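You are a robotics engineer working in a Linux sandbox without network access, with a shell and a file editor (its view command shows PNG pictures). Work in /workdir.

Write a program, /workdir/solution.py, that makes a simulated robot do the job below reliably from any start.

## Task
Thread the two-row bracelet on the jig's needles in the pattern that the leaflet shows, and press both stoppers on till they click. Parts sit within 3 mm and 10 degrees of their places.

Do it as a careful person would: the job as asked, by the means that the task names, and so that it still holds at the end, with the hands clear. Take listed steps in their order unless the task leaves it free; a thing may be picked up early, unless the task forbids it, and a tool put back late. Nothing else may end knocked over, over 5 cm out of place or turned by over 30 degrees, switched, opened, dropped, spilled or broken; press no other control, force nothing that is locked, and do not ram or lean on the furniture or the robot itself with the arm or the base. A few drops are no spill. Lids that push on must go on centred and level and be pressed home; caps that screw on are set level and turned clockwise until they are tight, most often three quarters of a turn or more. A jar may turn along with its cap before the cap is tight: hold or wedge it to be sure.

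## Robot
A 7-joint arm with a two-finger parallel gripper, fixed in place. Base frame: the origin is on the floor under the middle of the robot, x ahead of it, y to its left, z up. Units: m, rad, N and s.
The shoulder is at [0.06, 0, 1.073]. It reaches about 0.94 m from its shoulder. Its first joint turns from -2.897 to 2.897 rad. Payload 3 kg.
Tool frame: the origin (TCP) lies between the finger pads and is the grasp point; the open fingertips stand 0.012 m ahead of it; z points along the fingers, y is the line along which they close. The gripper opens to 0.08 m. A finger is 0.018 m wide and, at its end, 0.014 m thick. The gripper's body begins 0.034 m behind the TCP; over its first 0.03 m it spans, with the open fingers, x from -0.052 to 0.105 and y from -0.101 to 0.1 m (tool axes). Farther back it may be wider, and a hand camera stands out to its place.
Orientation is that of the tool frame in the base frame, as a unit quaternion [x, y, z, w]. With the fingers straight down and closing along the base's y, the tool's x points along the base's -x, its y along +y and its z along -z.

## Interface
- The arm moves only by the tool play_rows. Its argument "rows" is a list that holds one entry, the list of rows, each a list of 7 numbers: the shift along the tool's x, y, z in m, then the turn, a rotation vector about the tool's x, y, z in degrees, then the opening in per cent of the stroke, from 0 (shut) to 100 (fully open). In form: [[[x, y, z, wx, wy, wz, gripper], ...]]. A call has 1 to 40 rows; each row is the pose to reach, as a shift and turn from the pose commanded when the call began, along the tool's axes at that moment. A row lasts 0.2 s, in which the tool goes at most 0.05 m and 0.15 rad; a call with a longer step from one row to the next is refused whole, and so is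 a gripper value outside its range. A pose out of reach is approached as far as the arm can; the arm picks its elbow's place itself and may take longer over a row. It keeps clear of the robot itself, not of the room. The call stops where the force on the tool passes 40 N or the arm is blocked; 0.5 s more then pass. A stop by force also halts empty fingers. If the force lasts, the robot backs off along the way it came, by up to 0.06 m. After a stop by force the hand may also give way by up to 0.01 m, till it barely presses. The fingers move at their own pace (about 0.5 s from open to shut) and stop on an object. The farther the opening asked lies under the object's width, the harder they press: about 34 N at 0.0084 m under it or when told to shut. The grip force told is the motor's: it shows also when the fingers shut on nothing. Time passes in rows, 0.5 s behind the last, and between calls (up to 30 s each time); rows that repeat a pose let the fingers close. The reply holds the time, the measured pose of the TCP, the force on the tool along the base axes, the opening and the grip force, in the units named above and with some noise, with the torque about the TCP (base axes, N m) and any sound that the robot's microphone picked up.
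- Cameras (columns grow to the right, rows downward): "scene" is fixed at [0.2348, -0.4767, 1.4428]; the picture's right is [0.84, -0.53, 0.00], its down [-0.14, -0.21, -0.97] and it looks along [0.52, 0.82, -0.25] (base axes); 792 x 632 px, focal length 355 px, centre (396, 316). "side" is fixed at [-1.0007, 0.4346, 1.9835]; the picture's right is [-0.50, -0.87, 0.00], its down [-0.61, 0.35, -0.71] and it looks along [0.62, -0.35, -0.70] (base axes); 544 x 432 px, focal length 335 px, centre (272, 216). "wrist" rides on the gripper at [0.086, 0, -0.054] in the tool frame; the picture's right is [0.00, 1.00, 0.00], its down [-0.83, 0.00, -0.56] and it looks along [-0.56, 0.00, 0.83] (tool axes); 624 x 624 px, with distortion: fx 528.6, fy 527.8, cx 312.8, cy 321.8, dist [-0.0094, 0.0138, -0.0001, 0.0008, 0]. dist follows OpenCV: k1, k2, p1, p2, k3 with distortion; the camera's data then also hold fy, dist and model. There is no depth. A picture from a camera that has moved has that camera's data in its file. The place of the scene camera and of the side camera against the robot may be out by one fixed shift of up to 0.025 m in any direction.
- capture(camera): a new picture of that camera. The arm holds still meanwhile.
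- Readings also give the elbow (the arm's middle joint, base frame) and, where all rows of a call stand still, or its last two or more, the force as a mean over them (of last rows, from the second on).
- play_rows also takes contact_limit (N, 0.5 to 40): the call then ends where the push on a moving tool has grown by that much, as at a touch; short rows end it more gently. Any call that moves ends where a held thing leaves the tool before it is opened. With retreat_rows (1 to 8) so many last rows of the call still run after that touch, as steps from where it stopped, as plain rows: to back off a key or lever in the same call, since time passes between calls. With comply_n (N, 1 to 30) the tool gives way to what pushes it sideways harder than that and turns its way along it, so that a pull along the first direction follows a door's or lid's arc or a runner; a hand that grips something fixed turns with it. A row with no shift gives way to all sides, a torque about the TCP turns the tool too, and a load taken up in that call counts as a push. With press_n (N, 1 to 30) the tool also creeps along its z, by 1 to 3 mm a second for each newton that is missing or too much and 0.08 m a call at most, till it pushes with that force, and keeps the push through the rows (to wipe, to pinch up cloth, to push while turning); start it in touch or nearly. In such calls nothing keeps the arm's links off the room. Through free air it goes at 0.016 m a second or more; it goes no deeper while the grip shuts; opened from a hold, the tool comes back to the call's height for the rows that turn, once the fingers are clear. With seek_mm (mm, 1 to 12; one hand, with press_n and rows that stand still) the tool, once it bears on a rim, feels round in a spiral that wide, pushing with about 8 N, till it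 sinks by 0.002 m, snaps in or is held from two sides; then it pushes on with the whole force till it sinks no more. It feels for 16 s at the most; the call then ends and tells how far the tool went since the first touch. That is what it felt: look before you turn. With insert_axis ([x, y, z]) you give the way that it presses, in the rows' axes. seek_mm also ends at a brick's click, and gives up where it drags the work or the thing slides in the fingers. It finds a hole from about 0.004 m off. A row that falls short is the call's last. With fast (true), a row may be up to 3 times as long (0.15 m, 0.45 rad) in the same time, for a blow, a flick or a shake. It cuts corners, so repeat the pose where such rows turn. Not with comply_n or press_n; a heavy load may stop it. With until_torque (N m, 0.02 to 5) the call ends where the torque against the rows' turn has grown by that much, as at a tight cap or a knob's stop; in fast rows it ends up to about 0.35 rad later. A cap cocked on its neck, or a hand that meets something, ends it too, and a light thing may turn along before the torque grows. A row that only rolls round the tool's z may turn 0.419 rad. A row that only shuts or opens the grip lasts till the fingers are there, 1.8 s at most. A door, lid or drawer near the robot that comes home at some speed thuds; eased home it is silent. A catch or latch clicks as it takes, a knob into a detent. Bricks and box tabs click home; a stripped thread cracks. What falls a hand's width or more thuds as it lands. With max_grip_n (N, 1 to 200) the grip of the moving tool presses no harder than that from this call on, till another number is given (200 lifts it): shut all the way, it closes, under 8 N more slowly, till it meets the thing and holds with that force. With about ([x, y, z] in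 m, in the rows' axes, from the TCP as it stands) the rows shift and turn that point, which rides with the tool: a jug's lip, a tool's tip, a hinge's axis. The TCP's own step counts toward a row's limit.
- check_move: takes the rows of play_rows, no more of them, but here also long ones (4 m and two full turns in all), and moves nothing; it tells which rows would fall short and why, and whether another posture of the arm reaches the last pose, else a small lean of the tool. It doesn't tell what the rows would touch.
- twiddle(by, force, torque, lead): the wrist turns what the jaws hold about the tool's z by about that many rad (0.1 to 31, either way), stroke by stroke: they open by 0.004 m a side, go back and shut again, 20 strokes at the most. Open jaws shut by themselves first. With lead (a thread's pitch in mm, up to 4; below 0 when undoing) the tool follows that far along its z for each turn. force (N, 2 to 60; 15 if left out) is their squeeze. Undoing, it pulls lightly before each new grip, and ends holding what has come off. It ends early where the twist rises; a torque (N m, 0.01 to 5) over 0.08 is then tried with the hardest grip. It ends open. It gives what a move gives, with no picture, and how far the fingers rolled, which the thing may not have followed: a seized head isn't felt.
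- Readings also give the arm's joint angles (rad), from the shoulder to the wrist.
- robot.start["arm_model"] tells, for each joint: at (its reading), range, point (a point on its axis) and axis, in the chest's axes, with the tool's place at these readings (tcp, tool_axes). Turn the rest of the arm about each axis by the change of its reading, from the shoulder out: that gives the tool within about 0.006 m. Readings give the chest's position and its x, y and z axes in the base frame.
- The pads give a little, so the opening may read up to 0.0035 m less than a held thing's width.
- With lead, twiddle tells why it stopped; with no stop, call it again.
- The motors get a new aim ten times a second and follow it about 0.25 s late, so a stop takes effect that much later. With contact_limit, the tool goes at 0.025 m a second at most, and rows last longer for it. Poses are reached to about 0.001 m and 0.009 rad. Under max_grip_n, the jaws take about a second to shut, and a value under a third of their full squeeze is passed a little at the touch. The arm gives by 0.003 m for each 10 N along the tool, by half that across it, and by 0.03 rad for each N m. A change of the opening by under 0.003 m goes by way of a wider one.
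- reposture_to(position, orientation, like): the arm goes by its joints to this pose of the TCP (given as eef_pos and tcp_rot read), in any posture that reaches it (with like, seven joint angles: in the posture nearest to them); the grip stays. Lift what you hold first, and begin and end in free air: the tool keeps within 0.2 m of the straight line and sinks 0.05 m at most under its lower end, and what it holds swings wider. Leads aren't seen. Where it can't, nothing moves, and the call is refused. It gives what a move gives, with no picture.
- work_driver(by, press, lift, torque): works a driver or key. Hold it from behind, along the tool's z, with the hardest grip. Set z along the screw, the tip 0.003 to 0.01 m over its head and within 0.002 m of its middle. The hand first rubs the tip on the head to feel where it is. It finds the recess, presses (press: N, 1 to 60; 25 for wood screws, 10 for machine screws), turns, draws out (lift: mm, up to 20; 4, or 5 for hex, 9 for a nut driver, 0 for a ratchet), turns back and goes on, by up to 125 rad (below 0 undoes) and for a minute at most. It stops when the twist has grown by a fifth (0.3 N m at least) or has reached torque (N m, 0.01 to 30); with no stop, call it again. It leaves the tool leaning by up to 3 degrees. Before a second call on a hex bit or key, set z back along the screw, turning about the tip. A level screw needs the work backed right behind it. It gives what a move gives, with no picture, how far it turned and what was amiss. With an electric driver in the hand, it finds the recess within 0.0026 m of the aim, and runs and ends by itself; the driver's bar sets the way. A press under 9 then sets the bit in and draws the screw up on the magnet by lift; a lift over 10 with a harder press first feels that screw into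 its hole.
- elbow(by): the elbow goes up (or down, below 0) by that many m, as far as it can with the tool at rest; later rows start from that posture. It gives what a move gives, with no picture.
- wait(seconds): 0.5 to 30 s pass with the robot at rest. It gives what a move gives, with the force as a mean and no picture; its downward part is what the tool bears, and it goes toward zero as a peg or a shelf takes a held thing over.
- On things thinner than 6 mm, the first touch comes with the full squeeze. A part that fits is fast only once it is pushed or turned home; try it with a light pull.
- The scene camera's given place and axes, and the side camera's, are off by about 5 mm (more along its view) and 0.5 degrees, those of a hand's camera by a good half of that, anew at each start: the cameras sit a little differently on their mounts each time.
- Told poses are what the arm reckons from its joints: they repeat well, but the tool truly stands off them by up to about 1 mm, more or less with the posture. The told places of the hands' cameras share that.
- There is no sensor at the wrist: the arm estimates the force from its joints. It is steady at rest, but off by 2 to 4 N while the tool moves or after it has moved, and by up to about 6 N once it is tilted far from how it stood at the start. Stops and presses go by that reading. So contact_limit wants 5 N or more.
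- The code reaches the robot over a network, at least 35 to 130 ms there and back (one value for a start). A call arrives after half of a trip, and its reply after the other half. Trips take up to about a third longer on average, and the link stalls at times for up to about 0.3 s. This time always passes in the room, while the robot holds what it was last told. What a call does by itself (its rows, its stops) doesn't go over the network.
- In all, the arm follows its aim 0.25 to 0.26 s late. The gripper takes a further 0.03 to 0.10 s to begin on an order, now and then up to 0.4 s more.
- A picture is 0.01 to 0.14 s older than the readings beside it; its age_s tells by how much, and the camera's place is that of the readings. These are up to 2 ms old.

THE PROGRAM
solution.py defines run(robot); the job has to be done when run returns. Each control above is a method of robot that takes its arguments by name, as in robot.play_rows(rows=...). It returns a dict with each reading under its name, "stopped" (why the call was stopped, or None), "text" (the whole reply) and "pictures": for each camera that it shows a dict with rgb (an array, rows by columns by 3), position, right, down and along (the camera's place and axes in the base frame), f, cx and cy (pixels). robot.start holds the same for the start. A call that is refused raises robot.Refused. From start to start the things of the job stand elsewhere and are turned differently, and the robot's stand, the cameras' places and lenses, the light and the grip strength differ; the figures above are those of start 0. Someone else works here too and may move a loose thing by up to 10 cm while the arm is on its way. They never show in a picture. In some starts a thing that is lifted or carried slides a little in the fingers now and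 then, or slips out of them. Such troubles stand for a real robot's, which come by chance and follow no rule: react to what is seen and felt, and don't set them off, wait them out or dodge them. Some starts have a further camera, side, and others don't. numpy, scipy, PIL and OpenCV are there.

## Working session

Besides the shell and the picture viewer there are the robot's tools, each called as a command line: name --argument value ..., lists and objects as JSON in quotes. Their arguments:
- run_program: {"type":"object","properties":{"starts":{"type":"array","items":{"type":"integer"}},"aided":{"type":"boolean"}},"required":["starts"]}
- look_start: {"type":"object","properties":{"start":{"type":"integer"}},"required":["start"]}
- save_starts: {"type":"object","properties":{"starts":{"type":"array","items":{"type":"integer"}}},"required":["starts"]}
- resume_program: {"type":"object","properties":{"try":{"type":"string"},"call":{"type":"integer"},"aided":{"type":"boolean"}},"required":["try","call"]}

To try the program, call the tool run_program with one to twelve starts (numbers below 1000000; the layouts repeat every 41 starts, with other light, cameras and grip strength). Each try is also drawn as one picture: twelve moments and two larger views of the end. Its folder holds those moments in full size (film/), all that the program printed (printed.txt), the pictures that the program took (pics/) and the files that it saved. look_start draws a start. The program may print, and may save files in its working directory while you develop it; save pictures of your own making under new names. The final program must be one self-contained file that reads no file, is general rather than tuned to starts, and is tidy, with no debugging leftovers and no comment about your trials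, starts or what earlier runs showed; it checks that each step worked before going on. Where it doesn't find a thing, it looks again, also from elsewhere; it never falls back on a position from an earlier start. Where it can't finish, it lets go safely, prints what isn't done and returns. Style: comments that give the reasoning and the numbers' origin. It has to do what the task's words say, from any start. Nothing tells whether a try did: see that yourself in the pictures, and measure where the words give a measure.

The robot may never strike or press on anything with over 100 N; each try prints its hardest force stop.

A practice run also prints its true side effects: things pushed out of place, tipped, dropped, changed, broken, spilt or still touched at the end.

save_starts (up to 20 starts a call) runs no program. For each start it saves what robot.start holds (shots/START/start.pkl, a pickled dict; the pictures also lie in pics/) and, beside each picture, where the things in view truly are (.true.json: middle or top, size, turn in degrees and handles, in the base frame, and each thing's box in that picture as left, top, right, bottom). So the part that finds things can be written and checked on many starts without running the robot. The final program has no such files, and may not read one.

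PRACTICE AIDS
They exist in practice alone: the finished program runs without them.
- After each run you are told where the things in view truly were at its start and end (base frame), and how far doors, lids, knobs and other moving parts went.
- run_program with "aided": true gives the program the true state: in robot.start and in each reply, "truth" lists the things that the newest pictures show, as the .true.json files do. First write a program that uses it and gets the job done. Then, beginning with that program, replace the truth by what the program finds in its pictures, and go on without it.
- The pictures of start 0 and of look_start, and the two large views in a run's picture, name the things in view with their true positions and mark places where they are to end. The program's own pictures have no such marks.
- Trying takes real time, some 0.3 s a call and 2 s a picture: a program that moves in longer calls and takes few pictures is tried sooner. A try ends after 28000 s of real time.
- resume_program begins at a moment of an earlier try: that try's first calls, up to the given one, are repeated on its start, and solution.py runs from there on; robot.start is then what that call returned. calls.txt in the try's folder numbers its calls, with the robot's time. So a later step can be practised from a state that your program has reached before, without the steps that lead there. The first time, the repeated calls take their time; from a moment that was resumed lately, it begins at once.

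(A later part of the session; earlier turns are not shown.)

```bash
cd /workdir && cat src/c_see.py src/d_room.py
```

```text
def lathe(profile):
    angles = np.arange(32) * np.pi / 16
    return np.array([[r * np.cos(a), r * np.sin(a), z] for r, z in profile for a in angles]) * MM


def corners(size):
    return np.array([[x, y, z] for x in (-0.5, 0.5) for y in (-0.5, 0.5) for z in (-0.5, 0.5)]) * size


BEAD_SIZE = np.array([17, 17, 14.85]) * MM
SIZE = {"spacer": np.array([39, 12, 8]) * MM, "end": np.array([39, 14, 10]) * MM,
        "stopper": np.array([14, 14, 14]) * MM}
BEAD_HULL = lathe([(4.85 + 3.6 * np.cos(a), side * (4.4 + 3.3 * np.sin(a)))
                   for a in np.linspace(0, np.pi / 2, 6) for side in (-1, 1)])
BEAD_RIM = (2.2 * MM, 6.85 * MM)
BEVEL = np.array([0.25, 0.15, 0.5]) * MM
HULL = {"spacer": corners(SIZE["spacer"] - BEVEL), "end": corners(SIZE["end"] - BEVEL),
        "stopper": lathe([(6.2, -7), (7, -6), (7, 5), (5.6, 7)])}
RIM = {"spacer": (2.35 * MM, 3.8 * MM), "end": (2.35 * MM, 4.8 * MM), "stopper": (2.8 * MM, 6.8 * MM)}
BARS = ("spacer", "end")
COLOURS = {"end": (-0.05, -0.11, 0.0), "spacer": (0.22, 0.85, -0.35), "stopper": (-0.06, -0.15, -1.35),
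           "cream": (0.02, 0.08, 0.15), "orange": (0.75, 0.71, -0.58), "teal": (-1.09, -0.11, -0.65),
           "blue": (-0.43, -1.01, -0.76), "pink": (0.61, -0.39, -0.1), "plate": (0.21, 0.05, -1.0)}
BEADS = {"cream", "orange", "teal", "blue", "pink"}
PITCH = 20 * MM
DOUBT = 0.015


class Part:
    def __init__(self, kind, frame):
        self.kind, self.frame = kind, frame
        self.size, self.hull = SIZE.get(kind, BEAD_SIZE), HULL.get(kind, BEAD_HULL)
        self.holes = [-PITCH / 2, PITCH / 2] if kind in BARS else [0.0]
        self.rim = RIM.get(kind, BEAD_RIM)
        self.support, self.bore, self.blur, self.failures = 0.0, 0.0, np.inf, 0

    def copy(self):
        return Part(self.kind, self.frame.copy())

    @property
    def at(self):
        return self.frame[:3, 3]

    @property
    def upright(self):
        return (self.frame[2, 2] if self.kind == "stopper" else abs(self.frame[2, 2])) > 0.999

    @property
    def trusted(self):
        return self.upright and self.failures <= 3

    @property
    def height(self):
        return self.size[2] if abs(self.frame[2, 2]) > 0.999 else np.ptp(self.hull @ self.frame[2, :3])

    def outline(self, view):
        eye = apply(inverse(self.frame), view.frame[:3, 3])
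        pixels = view.project(apply(self.frame, self.hull)).astype(np.float32)
        order = cv2.convexHull(pixels, returnPoints=False).ravel()
        ring = np.append(order, order[0])
        run = np.r_[0, np.cumsum(np.linalg.norm(np.diff(pixels[ring], axis=0), axis=1) + 1e-6)]
        places = (np.arange(64) + 0.5) / 64 * run[-1]
        points = np.stack([np.interp(places, run, c) for c in self.hull[ring].T], -1)
        ahead = np.stack([np.interp((places + run[-1] / 400) % run[-1], run, c) for c in self.hull[ring].T], -1)
        angles = np.arange(16) * np.pi / 8
        facing = -eye[2] if self.kind == "stopper" else abs(eye[2])
        for x in self.holes if facing > 0.3 * np.linalg.norm(eye) else []:
            rims = [np.c_[x + self.rim[0] * np.cos(a), self.rim[0] * np.sin(a), np.full(16, np.sign(eye[2]) * self.rim[1])]
                    for a in (angles, angles + 0.05)]
            points, ahead = np.r_[points, rims[0]], np.r_[ahead, rims[1]]
        return points, ahead


def tint(rgb, white):
    log = np.log((rgb + 4) / (white + 4))
    return np.stack([log[..., 0] - log[..., 1], log[..., 1] - log[..., 2], log.mean(-1)], -1)


def colour_gap(colour, sample):
    return np.linalg.norm((colour - sample) * [1, 1, 0.3])


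def nearest_colour(colour, palette):
    return min(palette, key=lambda kind: colour_gap(colour, palette[kind]))


def edge_field(rgb, blur, floor):
    smooth, level = cv2.GaussianBlur(rgb, (0, 0), blur), 8 * (cv2.GaussianBlur(rgb, (0, 0), 6) + 12)
    du, dv = cv2.Sobel(smooth, -1, 1, 0) / level, cv2.Sobel(smooth, -1, 0, 1) / level
    uu, vv, uv = (du * du).sum(-1), (dv * dv).sum(-1), (du * dv).sum(-1)
    power = uu + vv + floor ** 2
    return np.dstack([(uu - vv) / power, 2 * uv / power, (power / floor ** 2) ** 0.25])


def agreement(view, outline, frames):
    camera = inverse(view.frame) @ frames
    here, ahead = (view.pixels(points @ camera[:, :3, :3].transpose(0, 2, 1) + camera[:, None, :3, 3])
                   for points in outline)
    du, dv = np.moveaxis(ahead - here, -1, 0)
    field = view.sample(here, view.edges)
    along = (field[..., 0] * (dv * dv - du * du) - field[..., 1] * 2 * du * dv) / (du * du + dv * dv + 1e-12)
    return along * view.free(here), field[..., 2]


def settle(view, part, spread, axes=np.eye(3), tries=400, doubt=0.0):
    dice = np.random.default_rng(0)
    spread = np.asarray(spread, float)
    start, used = part.frame, spread > 0
    mean, root = np.zeros(used.sum()), np.eye(used.sum())
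    for count in (tries, tries // 2, 100, 100, 100, 100):
        draws = mean + dice.standard_normal((count, len(mean))) @ root.T
        six = np.zeros((count, 6))
        six[:, used] = draws * spread[used]
        frames = np.tile(start, (count, 1, 1))
        frames[:, :3, 3] += six[:, :3] @ axes.T
        frames[:, :3, :3] = Rotation.from_rotvec(six[:, 3:] @ axes.T).as_matrix() @ start[:3, :3]
        along, strength = agreement(view, part.outline(view), frames)
        best = np.argsort(doubt * (draws ** 2).sum(1) - (along * strength).mean(1))[:12]
        weights = np.linspace(1, 0.1, 12) ** 2
        mean = np.average(draws[best], 0, weights)
        root = np.linalg.cholesky(np.atleast_2d(np.cov(draws[best].T, aweights=weights)) * 1.3 + 1e-6 * np.eye(len(mean)))
        part.frame = frames[best[0]]
    seen = view.free(view.project(apply(part.frame, part.outline(view)[0])))
    along = agreement(view, part.outline(view), part.frame[None])[0][0]
    part.support = along[:64].sum() / max(seen[:64].sum(), 24)
    part.bore = along[64:].mean() if len(along) > 64 else 0.0
    return part


def shade(view, part):
    points, _ = part.outline(view)
    rim = view.project(apply(part.frame, points[:64]))
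    middle = rim.mean(0)
    inner = np.stack([middle + (rim - middle) * k for k in (0.5, 0.62, 0.74)])
    colours = view.sample(inner)[view.free(inner) > 0]
    return np.median(colours, 0) if len(colours) else np.ones(3)


def candidates(view, table_frame):
    middle = apply(inverse(table_frame), view.on_level([[312, 280]], table_frame[2, 3])[0])
    xs, ys = np.arange(-0.215, 0.26, MM), middle[1] + np.arange(-0.26, 0.26, MM)
    flat, _ = view.flatten(table_frame @ pose([0, 0, 9 * MM]), xs, ys)
    field = cv2.GaussianBlur(edge_field(flat, 1.0, 0.04)[..., :2], (0, 0), 1.0)

    def response(points, normals):
        total = 0
        for channel, weights in enumerate((np.cos(2 * normals), np.sin(2 * normals))):
            kernel = np.zeros((49, 49), np.float32)
            np.add.at(kernel, tuple(np.round(points[:, ::-1] + 24).astype(int).T), weights / len(points))
            total = total + cv2.filter2D(field[..., channel], -1, kernel)
        return total

    angles = np.arange(60) * np.pi / 30
    rounds = [response(r * np.c_[np.cos(angles), np.sin(angles)], angles) for r in (7.5, 9.5)]
    sides = np.array([[u, v] for u in range(-18, 19) for v in (-7, 7)] + [[u, v] for u in (-20, 20) for v in np.arange(-5, 5.1, 0.5)])
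    facing = np.r_[np.full(74, np.pi / 2), np.zeros(42)]
    slants = np.arange(0, 180, 10)
    bars = [response(sides @ turn("z", a)[:2, :2].T, facing + np.radians(a)) for a in slants]
    found = []
    for maps, is_bar in ((np.array(rounds), False), (np.array(bars), True)):
        top = maps.max(0)
        for row, column in zip(*np.nonzero((top == ndimage.maximum_filter(top, 13)) & (top > 0.45))):
            found.append((is_bar, xs[row], ys[column], 90 - slants[maps[:, row, column].argmax()] if is_bar else 0, top[row, column]))
    return found


def boxes(*spans):
    spans = np.array(spans, float).reshape(-1, 3, 2) * MM
    return spans.mean(2), (spans[..., 1] - spans[..., 0]) / 2


BODY = boxes([-24, 24, -102, 102, -64, -34], [-33, 33, -104, 104, -105, -64], [-53, -30, -30, 30, -100, -45],
             [62, 96, -20, 20, -80, -43], [30, 106, -20, 20, -100, -58], [-46, 46, -95, 95, -160, -100],
             [-50, 50, -50, 50, -270, -160])
SHOULDER = np.array([0.06, 0.0, 1.073])
WRIST_BACK, WRIST_ASIDE = 0.207, 0.088
WALL, FRONT = 0.615, -0.198
LEAFLET = pose([0.183, 0, 0], turn("y", -60))
TRAY, TRAY_FLOOR = np.array([180, 260]) * MM, 4 * MM
NEEDLE_TIP, STACK_FOOT, STACK_TOP = 171 * MM, 20 * MM, 161 * MM
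TRAVEL, CARRY = 0.215, 0.048


def fingers(jaw, travel=0.0):
    half = jaw / 2 / MM
    return boxes(*[[-x, x, *sorted((side * (half - travel / MM), side * (half + thick))), back, front]
                   for side in (-1, 1) for x, thick, back, front in ((9, 14, -10, 12), (11, 27, -36, -10))])


def box_gap(solid, points):
    over = abs(points[..., None, :] - solid[0]) - solid[1]
    return (np.linalg.norm(np.maximum(over, 0), axis=-1) + np.minimum(over.max(-1), 0)).min(-1)


def box_corners(solid):
    return np.array([middle + corners(2 * half) for middle, half in zip(*solid)])


def into(frames, points):
    return (points - frames[:, None, :3, 3]) @ frames[:, :3, :3]


def out_of(frames, points):
    return points @ frames[:, :3, :3].transpose(0, 2, 1) + frames[:, None, :3, 3]


def rectangle(size, height, spacing):
    a, b = size[:2] / 2
    ends = np.array([[a, b], [-a, b], [-a, -b], [a, -b], [a, b]])
    points = np.concatenate([np.linspace(p, q, int(np.linalg.norm(q - p) / spacing) + 2) for p, q in zip(ends, ends[1:])])
    return np.c_[points, np.full(len(points), height)]


def wrist(frames):
    along = frames[:, :3, 2]
    joint = frames[:, :3, 3] - WRIST_BACK * along
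    line = joint - SHOULDER
    span = np.linalg.norm(line, axis=1, keepdims=True)
    elbow = SHOULDER + 0.42 * line + np.sqrt(np.maximum(0.327 ** 2 - (0.42 * span) ** 2, 0)) * UP
    aside = joint - elbow
    aside -= (aside * along).sum(1, keepdims=True) * along
    flat = line * [1, 1, 0]
    aside += 0.3 * flat * ((aside * flat).sum(1, keepdims=True) < 0.03 * span)
    aside -= (aside * along).sum(1, keepdims=True) * along
    aside /= np.linalg.norm(aside, axis=1, keepdims=True)
    return joint - WRIST_ASIDE * aside, aside


def reach_margin(frames):
    centre, aside = wrist(frames)
    span = np.linalg.norm(centre - SHOULDER, axis=1)
    roll = np.degrees(np.arctan2((aside * frames[:, :3, 1]).sum(1), -(aside * frames[:, :3, 0]).sum(1)))
    return np.minimum.reduce([0.716 - span, span - 0.21, (160 - abs(wrap(roll + 45))) * MM])


class Room:
    def __init__(self, jig, white=None):
        self.jig, self.white, self.trays, self.parts = jig, white, [], []
        self.stack, self.toppled = STACK_FOOT, set()

    def local(self, points):
        return apply(inverse(self.jig), points)

    def floor(self, point):
        if (abs(self.local(point)[:2]) < PLATE[:2] / 2).all():
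            return self.jig[2, 3] + PLATE[2]
        inside = any((abs(apply(inverse(tray), point)[:2]) < TRAY / 2).all() for tray in self.trays)
        return self.jig[2, 3] + TRAY_FLOOR * inside

    def wall_gap(self, points):
        local = self.local(points)
        sheet = np.maximum(apply(inverse(LEAFLET), local)[..., 2], abs(local[..., 1]) - 0.215)
        return np.minimum((WALL - local[..., 0] - abs(local[..., 1])) / np.sqrt(2), sheet)

    def hand_wall_gap(self, frames):
        points = np.concatenate([box_corners(BODY).reshape(-1, 3), rectangle(np.array([66, 208]) * MM, -0.05, 0.03)])
        return self.wall_gap(out_of(frames, points)).min(1)

    def obstacles(self, without=None):
        heights = np.arange(STACK_FOOT, NEEDLE_TIP + 4 * MM, 4 * MM)
        needles = np.array([[0, y, z] for y in (-PITCH / 2, PITCH / 2) for z in heights])
        bar_ends = np.array([[x, y, z] for x in (-4 * MM, 4 * MM) for y in (-17 * MM, 17 * MM) for z in heights[heights < self.stack]])
        groups = [(apply(self.jig, needles), np.where(needles[:, 2] < self.stack + BEAD_SIZE[2], 9 * MM, 2 * MM)),
                  (apply(self.jig, bar_ends.reshape(-1, 3)), 3.5 * MM),
                  (apply(self.jig, rectangle(BLOCK - 4 * MM, STACK_FOOT - 2 * MM, 4 * MM)), 2 * MM),
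                  (apply(self.jig, rectangle(PLATE - 4 * MM, PLATE[2] - 2 * MM, 4 * MM)), 2 * MM),
                  (apply(self.jig, rectangle(PLATE - 4 * MM, PLATE[2] / 2, 4 * MM)), 2 * MM)]
        groups += [(apply(tray, rectangle(TRAY, 5.5 * MM, 4 * MM)), 3.5 * MM) for tray in self.trays]
        for part in self.parts:
            if part is not without and part.kind in BARS:
                groups += [(apply(part.frame, rectangle(part.size, z, 4 * MM)), 0.0) for z in part.size[2] * np.array([-0.5, 0, 0.5])]
            elif part is not without:
                groups.append((part.at[None], 9 * MM if part.kind != "stopper" else 8.5 * MM))
        return np.concatenate([g[0] for g in groups]), np.concatenate([np.broadcast_to(g[1], len(g[0])) for g in groups])

    def body_gap(self, frames, without=None):
        points, radii = self.obstacles(without)
        lowest = out_of(frames, box_corners(BODY).reshape(-1, 3))[..., 2].min(1) - self.jig[2, 3]
        near = points[:, 2] + radii > self.jig[2, 3] + lowest.min() - 0.02
        near &= np.linalg.norm(points[:, None, :2] - frames[:, :2, 3], axis=-1).min(1) < 0.25
        gap = np.minimum(self.hand_wall_gap(frames), lowest)
        if near.any():
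            gap = np.minimum(gap, (box_gap(BODY, into(frames, points[near])) - radii[near]).min(1))
        centre, aside = wrist(frames)
        axis = np.cross(frames[:, :3, 2], aside)
        for y in (-PITCH / 2, PITCH / 2):
            offset = apply(self.jig, [0, y, NEEDLE_TIP + 4 * MM]) - centre
            slide = np.clip((offset * axis).sum(1, keepdims=True), -0.1, 0.1)
            gap = np.minimum(gap, np.linalg.norm(offset - slide * axis, axis=1) - 0.055)
        return gap


def find_trays(views, jig, white):
    xs, ys = np.arange(-0.19, 0.18, MM), np.arange(-0.56, 0.56, MM)
    votes, looks = np.zeros((2, len(xs), len(ys)))
    for view in views:
        grid = apply(jig, np.stack([*np.meshgrid(xs, ys, indexing="ij"), np.full(votes.shape, 6 * MM)], -1))
        pixels = view.project(grid)
        rays = grid - view.frame[:3, 3]
        weight = view.free(pixels) * (rays[..., 2] / np.linalg.norm(rays, axis=-1)) ** 40
        votes += weight * (tint(view.sample(pixels), white)[..., :2].sum(-1) < -0.08)
        looks += weight
    felt = (votes > looks / 2) & (WALL - 0.03 - xs[:, None] - abs(ys) > 0)
    labels, count = ndimage.label(ndimage.binary_opening(felt, np.ones((9, 9))))
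    trays = []
    for index in range(1, count + 1):
        patch = (labels == index).astype(np.uint8)
        if 0.6 < patch.sum() * MM ** 2 / TRAY.prod() < 1.2:
            (column, row), (width, height), angle = cv2.minAreaRect(cv2.findNonZero(patch))
            trays.append(jig @ pose([xs[0] + row * MM, ys[0] + column * MM, 0], turn("z", -wrap(angle, 90))))
    return trays
```

```bash
cd /workdir && cat src/e_leaf.py src/f_find.py src/g_plan.py
```

```text
PANEL = np.array([66.9, 86.8]) * MM
GRID_TOP = 0.278
PRINTED = {"end": (0, 0, -0.7), "spacer": (0.23, 0.63, -1.0), "stopper": (0, 0, -1.7), "paper": (0, 0, 0),
           "teal": (-0.87, 0, -1.25), "cream": (0.07, 0.2, -0.5), "orange": (0.8, 0.53, -1.15)}


def read_leaflet(view, jig):
    step, top, left = 0.5 * MM, GRID_TOP + 0.04, 0.25
    flat, _ = view.flatten(jig @ LEAFLET, np.arange(top, -0.02, -step), np.arange(left, -left, -step))
    grey = np.log(flat.mean(-1) + 4)
    ink = cv2.morphologyEx(grey, cv2.MORPH_BLACKHAT, np.ones((9, 9)))
    down, across = np.median(ink, 1), np.median(ink, 0)
    grids = [left / step + shift + scale * PANEL[0] / step * np.arange(-3, 4)
             for shift in range(-45, 46) for scale in np.arange(0.96, 1.04, 0.004)]
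    columns = max(grids, key=lambda lines: np.interp(lines, np.arange(len(across)), across).sum())
    rows = 40 + down[40:120].argmax() + np.arange(3) * np.diff(columns).mean() * PANEL[1] / PANEL[0]

    def colour(row, column):
        return np.median(cv2.getRectSubPix(flat, (11, 11), (column, row)), (0, 1))

    steps = []
    for panel in range(1, 14):
        row, column = rows[panel // 6], columns[panel % 6:][:2].mean()
        paper = colour(row + 35 * MM / step, column + 26 * MM / step)
        pair = [tint(colour(row + down * MM / step, column + aside * MM / step), paper) for down, aside in ((40, -7.2), (41.5, 6.8))]
        steps.append(tuple(nearest_colour(c, PRINTED) for c in pair))
    paired = all((a == b or {a, b} <= BEADS) and a != "paper" for a, b in steps)
    height = sum(SIZE.get(a, BEAD_SIZE)[2] for a, _ in steps[:-1])
    fits = steps[-1] == ("stopper", "stopper") and abs(STACK_FOOT + height - STACK_TOP) < 4 * MM
    return steps if paired and fits else None


def coloured(view, part, white, leeway):
    colour = tint(shade(view, part), white)
    alike = {kind: COLOURS[kind] for kind in (BARS if part.kind in BARS else BEADS if part.kind in BEADS else [part.kind])}
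    return colour_gap(colour, COLOURS[part.kind]) < leeway and nearest_colour(colour, alike) == part.kind


def fit_resting(view, room, kind, frame, tilt=0.0):
    part = Part(kind, frame.copy())
    lying = abs(frame[2, 2]) < 0.7
    turns = [tilt, tilt, 0.08] if kind in BARS else [0, tilt, 0.15] if lying else [tilt, tilt, 0]
    for _ in range(2 if tilt else 1):
        part.at[:] = view.on_level([view.project(part.at)], room.floor(part.at) + part.height / 2)[0]
        settle(view, part, [1.5 * MM, 1.5 * MM, 0, *turns], turn("z", heading(part.frame[:3, 2])), 200, DOUBT * (tilt > 0))
    part.blur = np.linalg.norm(part.at - view.frame[:3, 3])
    return part


def merit(part):
    return part.support + 0.3 * (part.bore - 0.4) * (part.bore != 0)


def fit_toppled(view, room, kind, level, last):
    if kind in BARS:
        turns = [turn("x", roll) for roll in (0, 45, 90, 135)]
    else:
        turns = [np.eye(3)] + [turn("z", way) @ turn("y", 90) for way in range(0, 180, 30)]
        turns += [rotation @ turn("x", 180) for rotation in turns if kind == "stopper"]
    guesses = [(level @ pose(rotation=rotation), tilt, -0.5 * tilt) for rotation in turns for tilt in (0, 0.15)] + [(last, 0, 0.04)]
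    fits = [(fit_resting(view, room, kind, frame, tilt), bonus) for frame, tilt, bonus in guesses]
    return max(fits, key=lambda fit: merit(fit[0]) + fit[1])[0]


def fit_part(view, room, kind, frame, leeway):
    level = pose(frame[:3, 3], turn("z", heading(frame[:3, 0])))
    part = fit_resting(view, room, kind, level)
    if kind in room.toppled and not (part.bore > 0.7 and part.support > 0.6):
        part = fit_toppled(view, room, kind, level, frame)
        trace("toppled?", kind, round(part.support, 2), round(part.bore, 2), round(np.degrees(np.arccos(np.clip(part.frame[2, 2], -1, 1)))))  # DEV
    if part.upright:
        sound = part.support > 0.42 and (part.bore > 0.55 or kind == "stopper")
    else:
        sound, leeway = part.support > 0.6, max(leeway, 0.4)
    return part if sound and coloured(view, part, room.white, leeway) else None


def in_sight(view, part):
    return view.free(view.project(apply(part.frame, part.outline(view)[0]))).mean()


def steepness(view, part):
    ray = view.frame[:3, 3] - part.at
    return ray[2] / np.linalg.norm(ray)


def hides(view, part, point):
    hull = cv2.convexHull(view.project(apply(part.frame, part.hull)).astype(np.float32))
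    return cv2.pointPolygonTest(hull, view.project(point), True) > -2


def update_parts(view, room, target=None):
    top = room.stack + BEAD_SIZE[2]
    view.cover(apply(room.jig, corners(np.array([18 * MM, 39 * MM, top - STACK_FOOT])) + UP * (top + STACK_FOOT) / 2), 3)
    kept = []
    for old in room.parts:
        if old is target or (steepness(view, old) > 0.75 and in_sight(view, old) > 0.95):
            new = fit_part(view, room, old.kind, old.frame, 0.7)
            if new is None:
                trace("lost", old.kind, room.local(old.at) * 1e3)  # DEV
                continue
            if new.blur < old.blur or old is target or np.linalg.norm(new.at - old.at) > 4 * MM:
                old.frame, old.blur, old.support, old.bore = new.frame, new.blur, new.support, new.bore
        kept.append(old)
    room.parts = []
    for part in sorted(kept, key=lambda part: -part.support):
        if all(np.linalg.norm(part.at - other.at) > 10 * MM for other in room.parts):
            room.parts.append(part)
    for is_bar, x, y, yaw, _ in sorted(candidates(view, room.jig), key=lambda c: (not c[0], -c[4])):
        spot = apply(room.jig, [x, y, 9 * MM])
        probe = Part("end" if is_bar else "cream", pose(spot, room.jig[:3, :3] @ turn("z", yaw)))
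        if steepness(view, probe) < 0.7 or in_sight(view, probe) < 0.9 or room.wall_gap(spot) < 5 * MM or x < FRONT:
            continue
        kind = nearest_colour(tint(shade(view, probe), room.white), COLOURS)
        if kind == "plate" or (kind in BARS) != is_bar or any(hides(view, part, spot) for part in room.parts):
            continue
        part = fit_part(view, room, kind, probe.frame, 0.25)
        if part is not None and all(np.linalg.norm(part.at - other.at) > 10 * MM for other in room.parts):
            trace("new", kind, room.local(part.at) * 1e3, round(part.support, 2), round(part.bore, 2))  # DEV
            room.parts.append(part)


THREAD_DEPTH = 25 * MM
TIP_HALF, TIP_AHEAD = 9 * MM, 12 * MM
PITCH_RANGE = (-25, 42)
AWKWARD = 7


class Plan:
    def __init__(self, part, frame, cost, jaw=0.0, width=0.0, shift=None):
        self.part, self.frame, self.cost, self.jaw, self.width, self.shift = part, frame, cost, jaw, width, shift


def shifted(frame, shift):
    return pose(frame[:3, 3] + shift, frame[:3, :3])


def raised(frame, height):
    return shifted(frame, height * UP)


def shortfall(value, wanted):
    return np.maximum(0, 1 - value / wanted) ** 2


def reach_from_above(frames):
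    return np.minimum.reduce([reach_margin(np.array([raised(f, h) for f in frames])) for h in (0, 0.1, TRAVEL)])


def hole_axis(kind, rotation):
    axis = rotation[:, 2]
    return -axis if axis[2] > 0 and kind != "stopper" else axis


def standing_pitch(kind, rotation):
    axis = rotation[:, 2]
    return wrap(np.degrees(np.arctan2(axis[0], -axis[2])) - 8, 360 if kind == "stopper" else 180) + 8


def closing_ways(part):
    along, axis = heading(part.frame[:3, 0]), heading(part.frame[:3, 2])
    if abs(part.frame[2, 2]) < 0.5:
        ways = [(axis + half + skew, part.size[0], skew) for half in (0, 180) for skew in (0, -20, 20)[:1 if part.kind in BARS else 3]]
        ways += [(axis + quarter + skew, part.size[2], skew) for quarter in (90, 270) for skew in (0, -15, 15)]
    elif part.kind in BARS:
        ways = [(along + half + skew, part.size[1], skew) for half in (0, 180) for skew in range(-30, 31, 10)]
        ways += [(along + quarter + skew, part.size[0], skew) for quarter in (90, 270) for skew in (0, -6, 6)]
    else:
        ways = [(yaw, part.size[0], 0) for yaw in range(0, 360, 5)]

    def cost(yaw, width, skew, pitch):
        if part.upright:
            return abs(pitch) / 12 + abs(skew) / 12 + 1.5 * (width > 30 * MM)
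        in_hand = hand(yaw, pitch).T @ part.frame[:3, :3]
        wanted = standing_pitch(part.kind, in_hand)
        reached = np.clip(wanted, *PITCH_RANGE)
        rights = abs(in_hand[1, 2]) < 0.5 and (abs(wanted - reached) < 25 or abs(reached - pitch) > 60)
        return abs(pitch) / 40 + abs(skew) / 12 + 4 * (not rights)

    pitches = (0, -8, 8, -16, 16, -24, 24, 28, 32, 40) if part.upright else (0, -12, 16, 30, *PITCH_RANGE)
    return [(*way, pitch, cost(*way, pitch)) for way in ways for pitch in pitches]


def plan_grasp(room, part, like=None):
    floor = room.floor(part.at)
    points, radii = room.obstacles(part)
    near = np.linalg.norm(points - part.at, axis=1) < 0.075
    points, radii = np.r_[points[near], [part.at + UP]], np.r_[radii[near], 0]
    usual = heading(room.jig[:3, 0]) + 90
    ways = closing_ways(part)
    if like is not None:
        ways = [way for way in ways if Rotation.from_matrix(like.frame[:3, :3].T @ hand(way[0], way[3])).magnitude() < 0.15]
    if not ways:
        return None
    frames = np.array([pose(part.at - 6 * MM * hand(yaw, pitch)[:, 2], hand(yaw, pitch)) for yaw, _, _, pitch, _ in ways])
    body, reach = room.body_gap(frames, part), reach_from_above(frames)
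    costs = np.array([cost + abs(wrap(yaw - usual)) / 200 for yaw, *_, cost in ways])
    costs += 8 * shortfall(body, (25 if part.upright else 12) * MM) + 4 * shortfall(reach, 25 * MM)
    clear = (4.5 if part.kind == "stopper" and part.upright else 2.1) * MM
    best = None
    for index in np.argsort(costs):
        if best is not None and costs[index] > best.cost:
            break
        if body[index] < 6 * MM or reach[index] < 2 * MM:
            continue
        (yaw, width, skew, pitch, _), rotation = ways[index], frames[index, :3, :3]
        down = -rotation[2]
        across = part.kind in BARS and width < 30 * MM
        sides = TIP_HALF if across else part.size[1] / 2
        span = width / np.cos(np.radians(skew)) + 2 * sides * abs(np.tan(np.radians(skew)))
        aside, lift = (a.ravel() * MM for a in np.meshgrid(np.arange(-6, 6.1, 1.5) * (1.5 if across else 1), (0, 2, 4)))
        drop = part.at[2] - floor - clear - lift
        ahead = (TIP_HALF * abs(down[0]) + TIP_AHEAD * down[2] - drop - aside * down[0]) / down[2]
        tools = np.array([pose(part.at - rotation @ [x, 0, z], rotation) for x, z in zip(aside, ahead)])
        overlap = TIP_AHEAD - ahead + part.height / 2
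        hold = 6 * shortfall(overlap / part.height, 0.8) + (aside / (9 * MM if across else 4 * MM)) ** 2 * 0.6 + lift / (2 * MM)
        hold[overlap < max(3.5 * MM, 0.6 * part.height * (part.kind in BEADS or not part.upright))] = np.inf
        local = into(tools, points)
        for slack, price in ((6 * MM, 0), (4 * MM, 0.5), (2.5 * MM, 1.5)):
            jaw = span + 2 * slack
            gap = (box_gap(fingers(jaw, slack), local) - radii).min(1)
            total = np.where(gap > 0.5 * MM, costs[index] + hold + price + 5 * shortfall(gap, 5 * MM), np.inf)
            if total.min() < (np.inf if best is None else best.cost):
                best = Plan(part, tools[total.argmin()], total.min(), jaw, width)
                best.info = dict(yaw=round(wrap(yaw - usual)), pitch=pitch, skew=skew, w=round(width * 1e3), aside=round(aside[total.argmin()] * 1e3, 1), lift=round(lift[total.argmin()] * 1e3), slack=slack * 1e3, gap=round(gap[total.argmin()] * 1e3, 1), body=round(body[index] * 1e3), reach=round(reach[index] * 1e3), cost=round(total.min(), 1))  # DEV
                best.info = " ".join(f"{k}={v}" for k, v in best.info.items())  # DEV
    return best


def drag_goals(room, part):
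    points, radii = room.obstacles(part)
    in_the_way = points[:, 2] + radii > room.floor(part.at) + MM
    points, radii = points[in_the_way], radii[in_the_way]
    start, shape = part.frame, (np.zeros((1, 3)), part.size[None] / 2)
    goals = []
    for angle in range(0, 360, 30):
        way = room.jig[:3, :3] @ turn("z", angle)[:, 0]
        for length in np.array([15, 30, 55, 90]) * MM:
            path = np.array([shifted(start, way * step) for step in np.arange(0, length + MM, 5 * MM)])
            if part.kind in BARS:
                gaps = (box_gap(shape, into(path, points)) - radii).min(1)
            else:
                gaps = (np.linalg.norm(into(path, points), axis=-1) - radii).min(1) - part.size[0] / 2
            end = path[-1, :3, 3]
            if gaps.min() < min(gaps[0] - MM, 3 * MM) or room.local(end)[0] < FRONT + 0.03 or room.wall_gap(end) < 0.03:
                break
            if room.floor(end + 3 * MM * way) != room.floor(start[:3, 3]):
                break
            part.frame = path[-1]
            grasp = plan_grasp(room, part)
            part.frame = start
            goals.append(((grasp.cost if grasp else 20) + max(length, 30 * MM) / 0.04 + 1.5 * (length < 30 * MM) + 3 * shortfall(gaps[1:].min(), 8 * MM), way * length))
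    return sorted(goals, key=lambda goal: goal[0])


def plan_drag(room, part):
    points, radii = room.obstacles(part)
    top = part.at + UP * part.height / 2
    tips = [(0, roll) for roll in (0, -12, 12, -24, 24)] + [(STROKE, roll) for roll in (-8, 8)]
    ways = np.array([(yaw, pitch, *tip) for yaw in range(0, 360, 15) for pitch in (0, -12, 12, -24, 24, 36, 45) for tip in tips])
    rotations = [hand(yaw, pitch) @ turn("x", roll) for yaw, pitch, _, roll in ways]
    frames = np.array([pose(top + r @ (np.sign(r[2].round(3)) * [TIP_HALF, jaw / 2 + 11 * MM, TIP_AHEAD]), r)
                       for r, jaw in zip(rotations, ways[:, 2])])
    for price, shift in drag_goals(room, part)[:8]:
        costs = abs(ways[:, 1]) / 24 + abs(ways[:, 3]) / 12 + 1.5 * ways[:, 2] / STROKE
        for share in (0, 0.5, 1):
            for jaw in (0, STROKE):
                alive = np.flatnonzero(np.isfinite(costs) & (ways[:, 2] == jaw))
                if not len(alive):
                    continue
                moved = np.array([shifted(frame, share * shift) for frame in frames[alive]])
                near = np.linalg.norm(points - top - share * shift, axis=1) < 0.06 + jaw
                gap = (box_gap(fingers(jaw), into(moved, points[near])) - radii[near]).min(1, initial=1)
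                body, reach = room.body_gap(moved, part), reach_from_above(moved)
                costs[alive] += 3 * shortfall(body, 20 * MM) + shortfall(reach, 25 * MM) + 2 * shortfall(gap, 4 * MM)
                costs[alive[(body < 5 * MM) | (reach < 2 * MM) | (gap < 0)]] = np.inf
        if np.isfinite(costs.min()):
            trace("drag plan", part.kind, ways[costs.argmin()], round(costs.min(), 1), round(price, 1), shift @ room.jig[:3, :3] * 1e3)  # DEV
            return Plan(part, frames[costs.argmin()], price + costs.min(), ways[costs.argmin(), 2], shift=shift)
    return None


def plan_rest(room, held):
    points, radii = room.obstacles()
    spots = apply(room.jig, [[x, y, 0] for x in np.arange(-0.12, 0.11, 0.02) for y in np.arange(-0.36, 0.37, 0.02)])
    space = (np.linalg.norm(spots[:, None, :2] - points[:, :2], axis=-1) - radii).min(1)
    space[(abs(room.local(spots)[:, :2]) < PLATE[:2] / 2).all(1)] = 0
    pitch = np.clip(standing_pitch(held.kind, held.frame[:3, :3]), *PITCH_RANGE)
    rotations = np.array([hand(yaw, pitch) for yaw in range(0, 360, 15)])
    lowest = (apply(held.frame, held.hull) @ rotations[0].T)[:, 2].min()
    best = None
    for index in np.argsort(-space)[:40]:
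        spot = np.r_[spots[index, :2], room.floor(spots[index]) - lowest]
        frames = np.array([pose(spot - (r @ held.at) * [1, 1, 0], r) for r in rotations])
        costs = (8 * shortfall(room.body_gap(frames), 15 * MM) + 8 * shortfall(reach_from_above(frames), 40 * MM)
                 + 8 * shortfall(space[index], 70 * MM) + abs(wrap(np.arange(0, 360, 15) - heading(room.jig[:3, 0]) - 60)) / 200)
        if best is None or costs.min() < best.cost:
            best = Plan(held, frames[costs.argmin()], costs.min())
    return best


def low_way(room, start, goals):
    def low(frame):
        return raised(frame, room.jig[2, 3] + CARRY - frame[2, 3])

    for goal in goals:
        path = np.array([low(start)] + between(low(start), low(goal), 0.02))
        needles = np.linalg.norm(room.local(path[:, :3, 3])[:, :2], axis=1)
        if needles.min() < min(0.055, needles[0]) or reach_margin(path).min() < 2 * MM:
            continue
        gaps = room.body_gap(path)
        if gaps.min() > min(15 * MM, gaps[0] - MM) and gaps[-1] > 15 * MM and reach_from_above(path[-1:])[0] > 10 * MM:
            return [raised(start, (path[0, 2, 3] - start[2, 3]) / 2), path[0], path[-1]]
    return []


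def plan_carry(room, start, hover):
    here = room.local(start[:3, 3])[:2]
    spots = [np.array([x, side * y]) for x in (0, -0.04, 0.04) for y in np.arange(0.07, 0.19, 0.02) for side in (-1, 1)]
    spots = sorted((spot for spot in spots if np.linalg.norm(spot) < np.linalg.norm(here) + 0.02),
                   key=lambda spot: np.linalg.norm(spot) + 0.4 * np.linalg.norm(spot - here))
    return low_way(room, start, (pose(apply(room.jig, [*spot, 0]), frame[:3, :3]) for frame in (hover, start) for spot in spots))


def threading_pose(room, held, y):
    axis = hole_axis(held.kind, held.frame[:3, :3])
    along = held.frame[:3, 0] if held.kind in BARS else np.cross([0, 1, 0], axis) / np.hypot(axis[0], axis[2])
    in_hand = np.c_[along, np.cross(axis, along), axis]
    centre = apply(room.jig, [0, y, NEEDLE_TIP + held.size[2] / 2])
    rotations = [room.jig[:3, :3] @ turn("z", quarter) @ in_hand.T for quarter in (90, -90)]
    frames = [pose(centre - rotation @ held.at, rotation) for rotation in rotations]
    deep = np.array([raised(frame, -min(THREAD_DEPTH, NEEDLE_TIP - room.stack)) for frame in frames])
    turning = abs(wrap(np.array([split_yaw(frame)[0] for frame in frames]) - heading(room.jig[:3, 0]) - 60))
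    costs = turning / 100 + 8 * shortfall(room.body_gap(deep), 10 * MM) + 4 * shortfall(reach_margin(deep), 25 * MM)
    return frames[costs.argmin()]
```

```bash
cd /workdir && ls runs/029_start49; cat dev/sum.sh; grep -n "joint 1" -B28 -A6 runs/029_start49/trace.txt | cut -c1-220 | head -120
```

```text
calls.txt
film
film.png
log.pkl
pics
printed.txt
solution.py
trace.txt
cd /workdir
for d in "$@"; do echo "== $d  $(grep -c '^shut' $d/trace.txt) picks"; awk '
/^FETCH/{f=$0; shown=0}
function hdr(){ if(!shown){print substr(f,1,150); shown=1} }
/^above/{ab=$0}
/^  look/{lk=$2}
/^SLID/{hdr(); print "   SLID #" lk, ab}
/^(MISS|NOT|NOCLICK|seen False|SET|SHIFT|BLOCK|RELE|RESU|RECL|REPL|REFU|ELBOWX)/{hdr(); print "   #" lk, $0}
/^  play/ && (!/None$/ || / row [0-9]+ \(/) && !/changed by as much/{hdr(); print "   #" lk, substr($0,1,220)}
/^placed/ && ($4<0.5 || $5>0.38 || $3>2 || $3<-2){hdr(); print "   #" lk, $0}
' $d/trace.txt; done
479-  look 106 end_above
480-above [ 0.01  0.   -0.06] 0.9
481-  play 1 [255.5 454.3 930. ] [-0.3 -1.1  0.8] [1.9, -0.9, -0.3] 0.0133 618.0   None
482-  play 6 [255.5 454.3 909.6] [-0.2 -0.8  0.4] [-1.2, -1.1, 0.4] 0.0133 619.8   None
483-  play 1 [255.5 454.3 909.6] [-0.3 -0.8  0.4] [-1.0, -1.0, 0.4] 0.0231 620.9   None
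484-  play 2 [255.5 454.3 955.7] [ 0.2 -0.4  0.2] [1.2, -0.3, -0.6] 0.0231 621.9   None
485-  play 15 [241.9 442.6 983.1] [-0.5  0.1  0.1] [-0.1, -0.4, 0.8] 0.08 625.9   None
486-  look 107 end_front
487-placed end 0.2 0.76 0.08
488-FETCH stopper [-138.64 -203.58    7.  ] yaw=5 pitch=0 skew=0 w=14 aside=0.0 lift=0 slack=6.0 gap=4.9 body=34 reach=23 cost=0.2
489-  play 18 [299.7 213.1 857.2] [-0.8  0.6  1.8] [1.0, -1.2, 1.1] 0.0261 632.4   None
490-  play 3 [299.7 213.1 857.2] [-0.5  0.6  1.7] [1.0, -0.9, 0.6] 0.0261 633.6   None
491-  look 108 stopper_look
492-seen True [-138.69 -204.38    7.  ] 0.99 0.0 True
493-plan yaw=5 pitch=0 skew=0 w=14 aside=0.0 lift=0 slack=6.0 gap=5.1 body=47 reach=23 cost=0.2
494-  play 2 [300.2 212.5 779.2] [ 0.8 -0.1 -0.2] [1.9, 0.0, 0.5] 0.0261 638.1   None
495-  play 7 [300.2 212.5 757.2] [ 0.9 -0.5 -0.6] [-0.5, 0.3, 0.2] 0.0261 640.1   None
496-  look 109 stopper_down
497-down [ 0.   -0.46 -0.21] 0.98
498-  play 1 [300.6 212.6 757.9] [ 0.4 -0.1  0.1] [0.4, -0.3, -0.1] 0.0126 642.5   None
499-  look 110 stopper_shut
500-shut [-0.23  0.21  9.2 ] moved [-0.   -0.    1.18] 0.96 0.0
501-carry [-40. -90.  48.]
502-  play 15 [247.7 462.3 935.9] [ 0.7 -2.8  0.5] [1.1, -2.1, -0.3] 0.0126 647.6   None
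503-  play 3 [247.7 462.3 935.9] [ 0.9 -2.7  0.6] [0.9, -1.9, -0.4] 0.0126 648.9   None
504-  look 111 stopper_above
505-above [0.   0.   0.12] 0.0
506-  play 1 [247.7 462.3 930.9] [0.6 0.9 0.5] [1.9, -1.6, 0.0] 0.0126 651.2   None
507:  play 3 [247.7 462.3 920.5] [  0.5   0.7 -10. ] [1.7, -1.8, 0.0] 0.0126 652.1  row 1 (row 1: joint 1 at its end (1 is at the shoulder); short by 0.004 m and 0.0 rad) None
508-ELBOW [2.855, -0.869, -1.609, 2.313, -1.031, 1.086, -0.48]
509:  play 3 [247.7 462.3 920.5] [ 1.1  0.1 -7.4] [1.0, -1.7, -0.3] 0.0126 654.0  row 2 (row 2: joint 1 at its end (1 is at the shoulder); short by 0.004 m and 0.0 rad) None
510-ELBOW [2.857, -0.902, -1.607, 2.311, -1.059, 1.107, -0.466]
511:  play 3 [247.7 462.3 920.5] [ 1.6  0.1 -6.5] [0.2, 0.3, -0.5] 0.0126 656.1  row 2 (row 2: joint 1 at its end (1 is at the shoulder); short by 0.003 m and 0.0 rad) None
512-MISS 0.0 0.9
513-  play 1 [247.7 462.3 935.9] [ 0.2 -0.6  0. ] [1.0, -2.1, -1.7] 0.0126 656.9   None
514-carry None
515-  look 112 stopper_above
516-above [0.   0.   0.12] 0.0
517-  play 1 [247.7 462.3 930.9] [ 0.6 -0.2 -0.2] [1.5, -1.7, -1.1] 0.0126 659.0   None
518:  play 3 [247.7 462.3 920.5] [ 1.1 -0.4 -7.1] [0.1, -0.3, -0.1] 0.0126 660.1  row 2 (row 2: joint 1 at its end (1 is at the shoulder); short by 0.004 m and 0.0 rad) None
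519-ELBOW [2.857, -0.918, -1.607, 2.306, -1.073, 1.119, -0.454]
520:  play 3 [247.7 462.3 920.5] [ 1.8 -0.7 -6.9] [0.5, -0.7, -0.2] 0.0126 662.1  row 2 (row 2: joint 1 at its end (1 is at the shoulder); short by 0.003 m and 0.0 rad) None
521-ELBOW [2.859, -0.918, -1.607, 2.306, -1.073, 1.117, -0.454]
522:  play 3 [247.7 462.3 920.5] [ 2.1 -0.4 -6.1] [0.3, -0.7, 0.1] 0.0126 664.1  row 2 (row 2: joint 1 at its end (1 is at the shoulder); short by 0.003 m and 0.0 rad) None
523-MISS 0.0 1.3
524-  play 1 [247.7 462.3 935.9] [ 0.6 -0.1  0.4] [0.0, -0.8, -2.8] 0.0126 665.0   None
525-carry None
526-  look 113 stopper_above
527-above [0.   0.   0.14] 0.0
528-  play 1 [246.7 463.3 930.9] [ 1.5  0.1 -2.1] [0.4, 0.0, -0.3] 0.0126 667.1   None
529-  play 3 [246.7 463.3 930.9] [ 1.4  0.1 -2.2] [0.4, -0.3, -0.7] 0.0126 668.4   None
530:  play 3 [246.7 463.3 920.5] [  2.2  -0.8 -10. ] [-0.3, -0.6, 0.4] 0.0126 669.4  row 2 (row 2: joint 1 at its end (1 is at the shoulder); short by 0.004 m and 0.0 rad) None
531-ELBOW [2.855, -0.892, -1.604, 2.311, -1.059, 1.103, -0.457]
532:  play 3 [246.7 463.3 920.5] [ 2.1 -0.7 -9.2] [1.9, -1.4, 0.0] 0.0126 671.3  row 1 (row 1: joint 1 at its end (1 is at the shoulder); short by 0.003 m and 0.017 rad) None
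533-ELBOW [2.859, -0.883, -1.611, 2.307, -1.044, 1.096, -0.468]
534:  play 3 [246.7 463.3 920.5] [ 2.5 -0.7 -9.1] [0.6, -1.8, -0.6] 0.0126 673.1  row 1 (row 1: joint 1 at its end (1 is at the shoulder); short by 0.003 m and 0.0 rad) None
535-MISS 1.5 -1.7
536-  play 1 [246.7 463.3 935.9] [-0.1  0.6  0.1] [1.4, -0.4, -0.8] 0.0126 673.9   None
537-carry None
538-  look 114 stopper_above
539-above [0.   0.   0.12] 0.0
540-  play 1 [248.8 461.2 930.9] [-0.1 -0.4 -0.5] [-0.1, -0.4, -0.1] 0.0126 676.1   None
541:  play 3 [248.8 461.2 920.5] [ 1.2 -0.1 -7.7] [-0.5, 0.0, 2.4] 0.0126 677.4  row 2 (row 2: joint 1 at its end (1 is at the shoulder); short by 0.004 m and 0.0 rad) stopped in row 3: the force on the tool changed by a
542-MISS -1.5 -0.3
543-  play 1 [248.8 461.2 935.9] [ 0.2 -0.6  0.4] [0.4, -1.7, -0.1] 0.0126 678.2   None
544-SET DOWN stopper [   0.05 -320.34   20.2 ] 0.0
545-  play 15 [480.4 228.1 775.9] [-0.5  1.2  1.2] [-0.3, -0.5, 0.2] 0.0126 682.0   None
546-  play 5 [480.4 228.1 757.9] [ 0.1  0.8 -3.4] [-0.2, -1.0, 1.8] 0.0126 683.7   stopped in row 5: the force on the tool changed by as much as was asked; the commanded pose now lies on the row's line, as far along as t
547-  play 1 [479.6 227.8 762. ] [ 0.1 -0.1 -0.3] [1.3, -1.2, 0.6] 0.0126 684.6   None
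548-  play 1 [479.6 227.8 762. ] [ 0.1 -0.1  0.2] [1.1, -1.2, 0.4] 0.0226 685.9   None
549-  play 2 [479.6 227.8 802. ] [ 0.  -0.   0.4] [0.7, -1.5, -1.5] 0.0226 686.9   None
550-  play 15 [ 513.1  274.8 1044.3] [0.9 0.8 0.1] [-0.3, -1.4, -2.9] 0.0796 690.5   None
551-  look 115 sur-0.31
552-  play 7 [ 379.1  409.6 1044.3] [-2.3 -0.5 -0.7] [-0.2, -2.2, -0.4] 0.0796 694.4   None
553-  play 3 [ 379.1  409.6 1044.3] [-2.3 -0.7 -0.7] [-0.1, -1.3, 0.1] 0.0796 695.8   None
554-  look 116 sur-0.12
555:  play 7 [ 245.1  544.3 1044.3] [  -2.4 -190.6   -0.8] [0.1, -1.2, -0.5] 0.0796 698.1  row 2 (row 2: joint 1 at its end (1 is at the shoulder); short by 0.04 m and 0.0 rad) None
556-ELBOW [2.861, -0.846, -1.621, 1.791, -0.614, 1.723, 0.644]
557:  play 7 [ 245.1  544.3 1044.3] [  -1.1 -189.5   -1.5] [1.1, -1.4, -2.3] 0.0796 700.1  row 2 (row 2: joint 1 at its end (1 is at the shoulder); short by 0.037 m and 0.0 rad) None
558-ELBOW [2.861, -0.846, -1.62, 1.791, -0.613, 1.724, 0.646]
559:  play 7 [ 245.1  544.3 1044.3] [  -2.1 -190.2   -0.4] [1.0, -0.8, -2.3] 0.0796 702.1  row 2 (row 2: joint 1 at its end (1 is at the shoulder); short by 0.037 m and 0.0 rad) None
560-  look 117 sur0.07
561:  play 12 [ 111.2  679.  1044.3] [  -2.6 -378.9   -0.6] [1.5, -0.7, -2.1] 0.0796 704.4  row 2 (row 2: joint 1 at its end (1 is at the shoulder); short by 0.037 m and 0.0 rad) None
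562-ELBOW [2.859, -0.845, -1.62, 1.798, -0.616, 1.712, 0.654]
563:  play 12 [ 111.2  679.  1044.3] [  -1.7 -377.7   -1.3] [0.4, -0.9, -2.1] 0.0796 706.4  row 2 (row 2: joint 1 at its end (1 is at the shoulder); short by 0.036 m and 0.0 rad) None
564-ELBOW [2.857, -0.841, -1.618, 1.799, -0.611, 1.71, 0.665]
565:  play 12 [ 111.2  679.  1044.3] [  -2.4 -376.1   -1.2] [1.3, -2.6, -0.5] 0.0796 708.3  row 2 (row 2: joint 1 at its end (1 is at the shoulder); short by 0.035 m and 0.0 rad) None
566-  look 118 sur0.26
567:  play 17 [-112.   725.1 1028.7] [-123.  -549.8  -15.4] [0.5, -1.1, -1.5] 0.0796 710.7  row 2 (row 2: joint 1 at its end (1 is at the shoulder); short by 0.021 m and 0.017 rad) None
568-ELBOW [2.855, -0.771, -1.634, 1.843, -0.557, 1.634, 0.653]
569:  play 17 [-112.   725.1 1028.7] [-127.3 -558.5  -15.9] [0.7, -1.6, -1.7] 0.0796 712.6  row 2 (row 2: joint 1 at its end (1 is at the shoulder); short by 0.031 m and 0.017 rad) None
570-ELBOW [2.857, -0.827, -1.616, 1.819, -0.602, 1.676, 0.679]
571:  play 17 [-112.   725.1 1028.7] [-126.9 -558.3  -16.1] [0.1, -1.1, -0.2] 0.0796 714.6  row 2 (row 2: joint 1 at its end (1 is at the shoulder); short by 0.031 m and 0.017 rad) None
572-  look 119 sur0.45
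573-  play 11 [254.4 455.2 955.7] [0.6 0.6 0. ] [2.5, -1.2, 0.0] 0.0796 718.7   None
574-  look 120 plate-60
575-  play 24 [254.4 455.3 955.7] [-0.4  0.2 -0.4] [-0.2, -0.4, 0.3] 0.0796 725.5   None
576-  play 4 [254.4 455.2 955.7] [-0.2 -0.3  0.1] [1.1, -1.4, -2.0] 0.0796 727.0   None
577-  look 121 plate125
```

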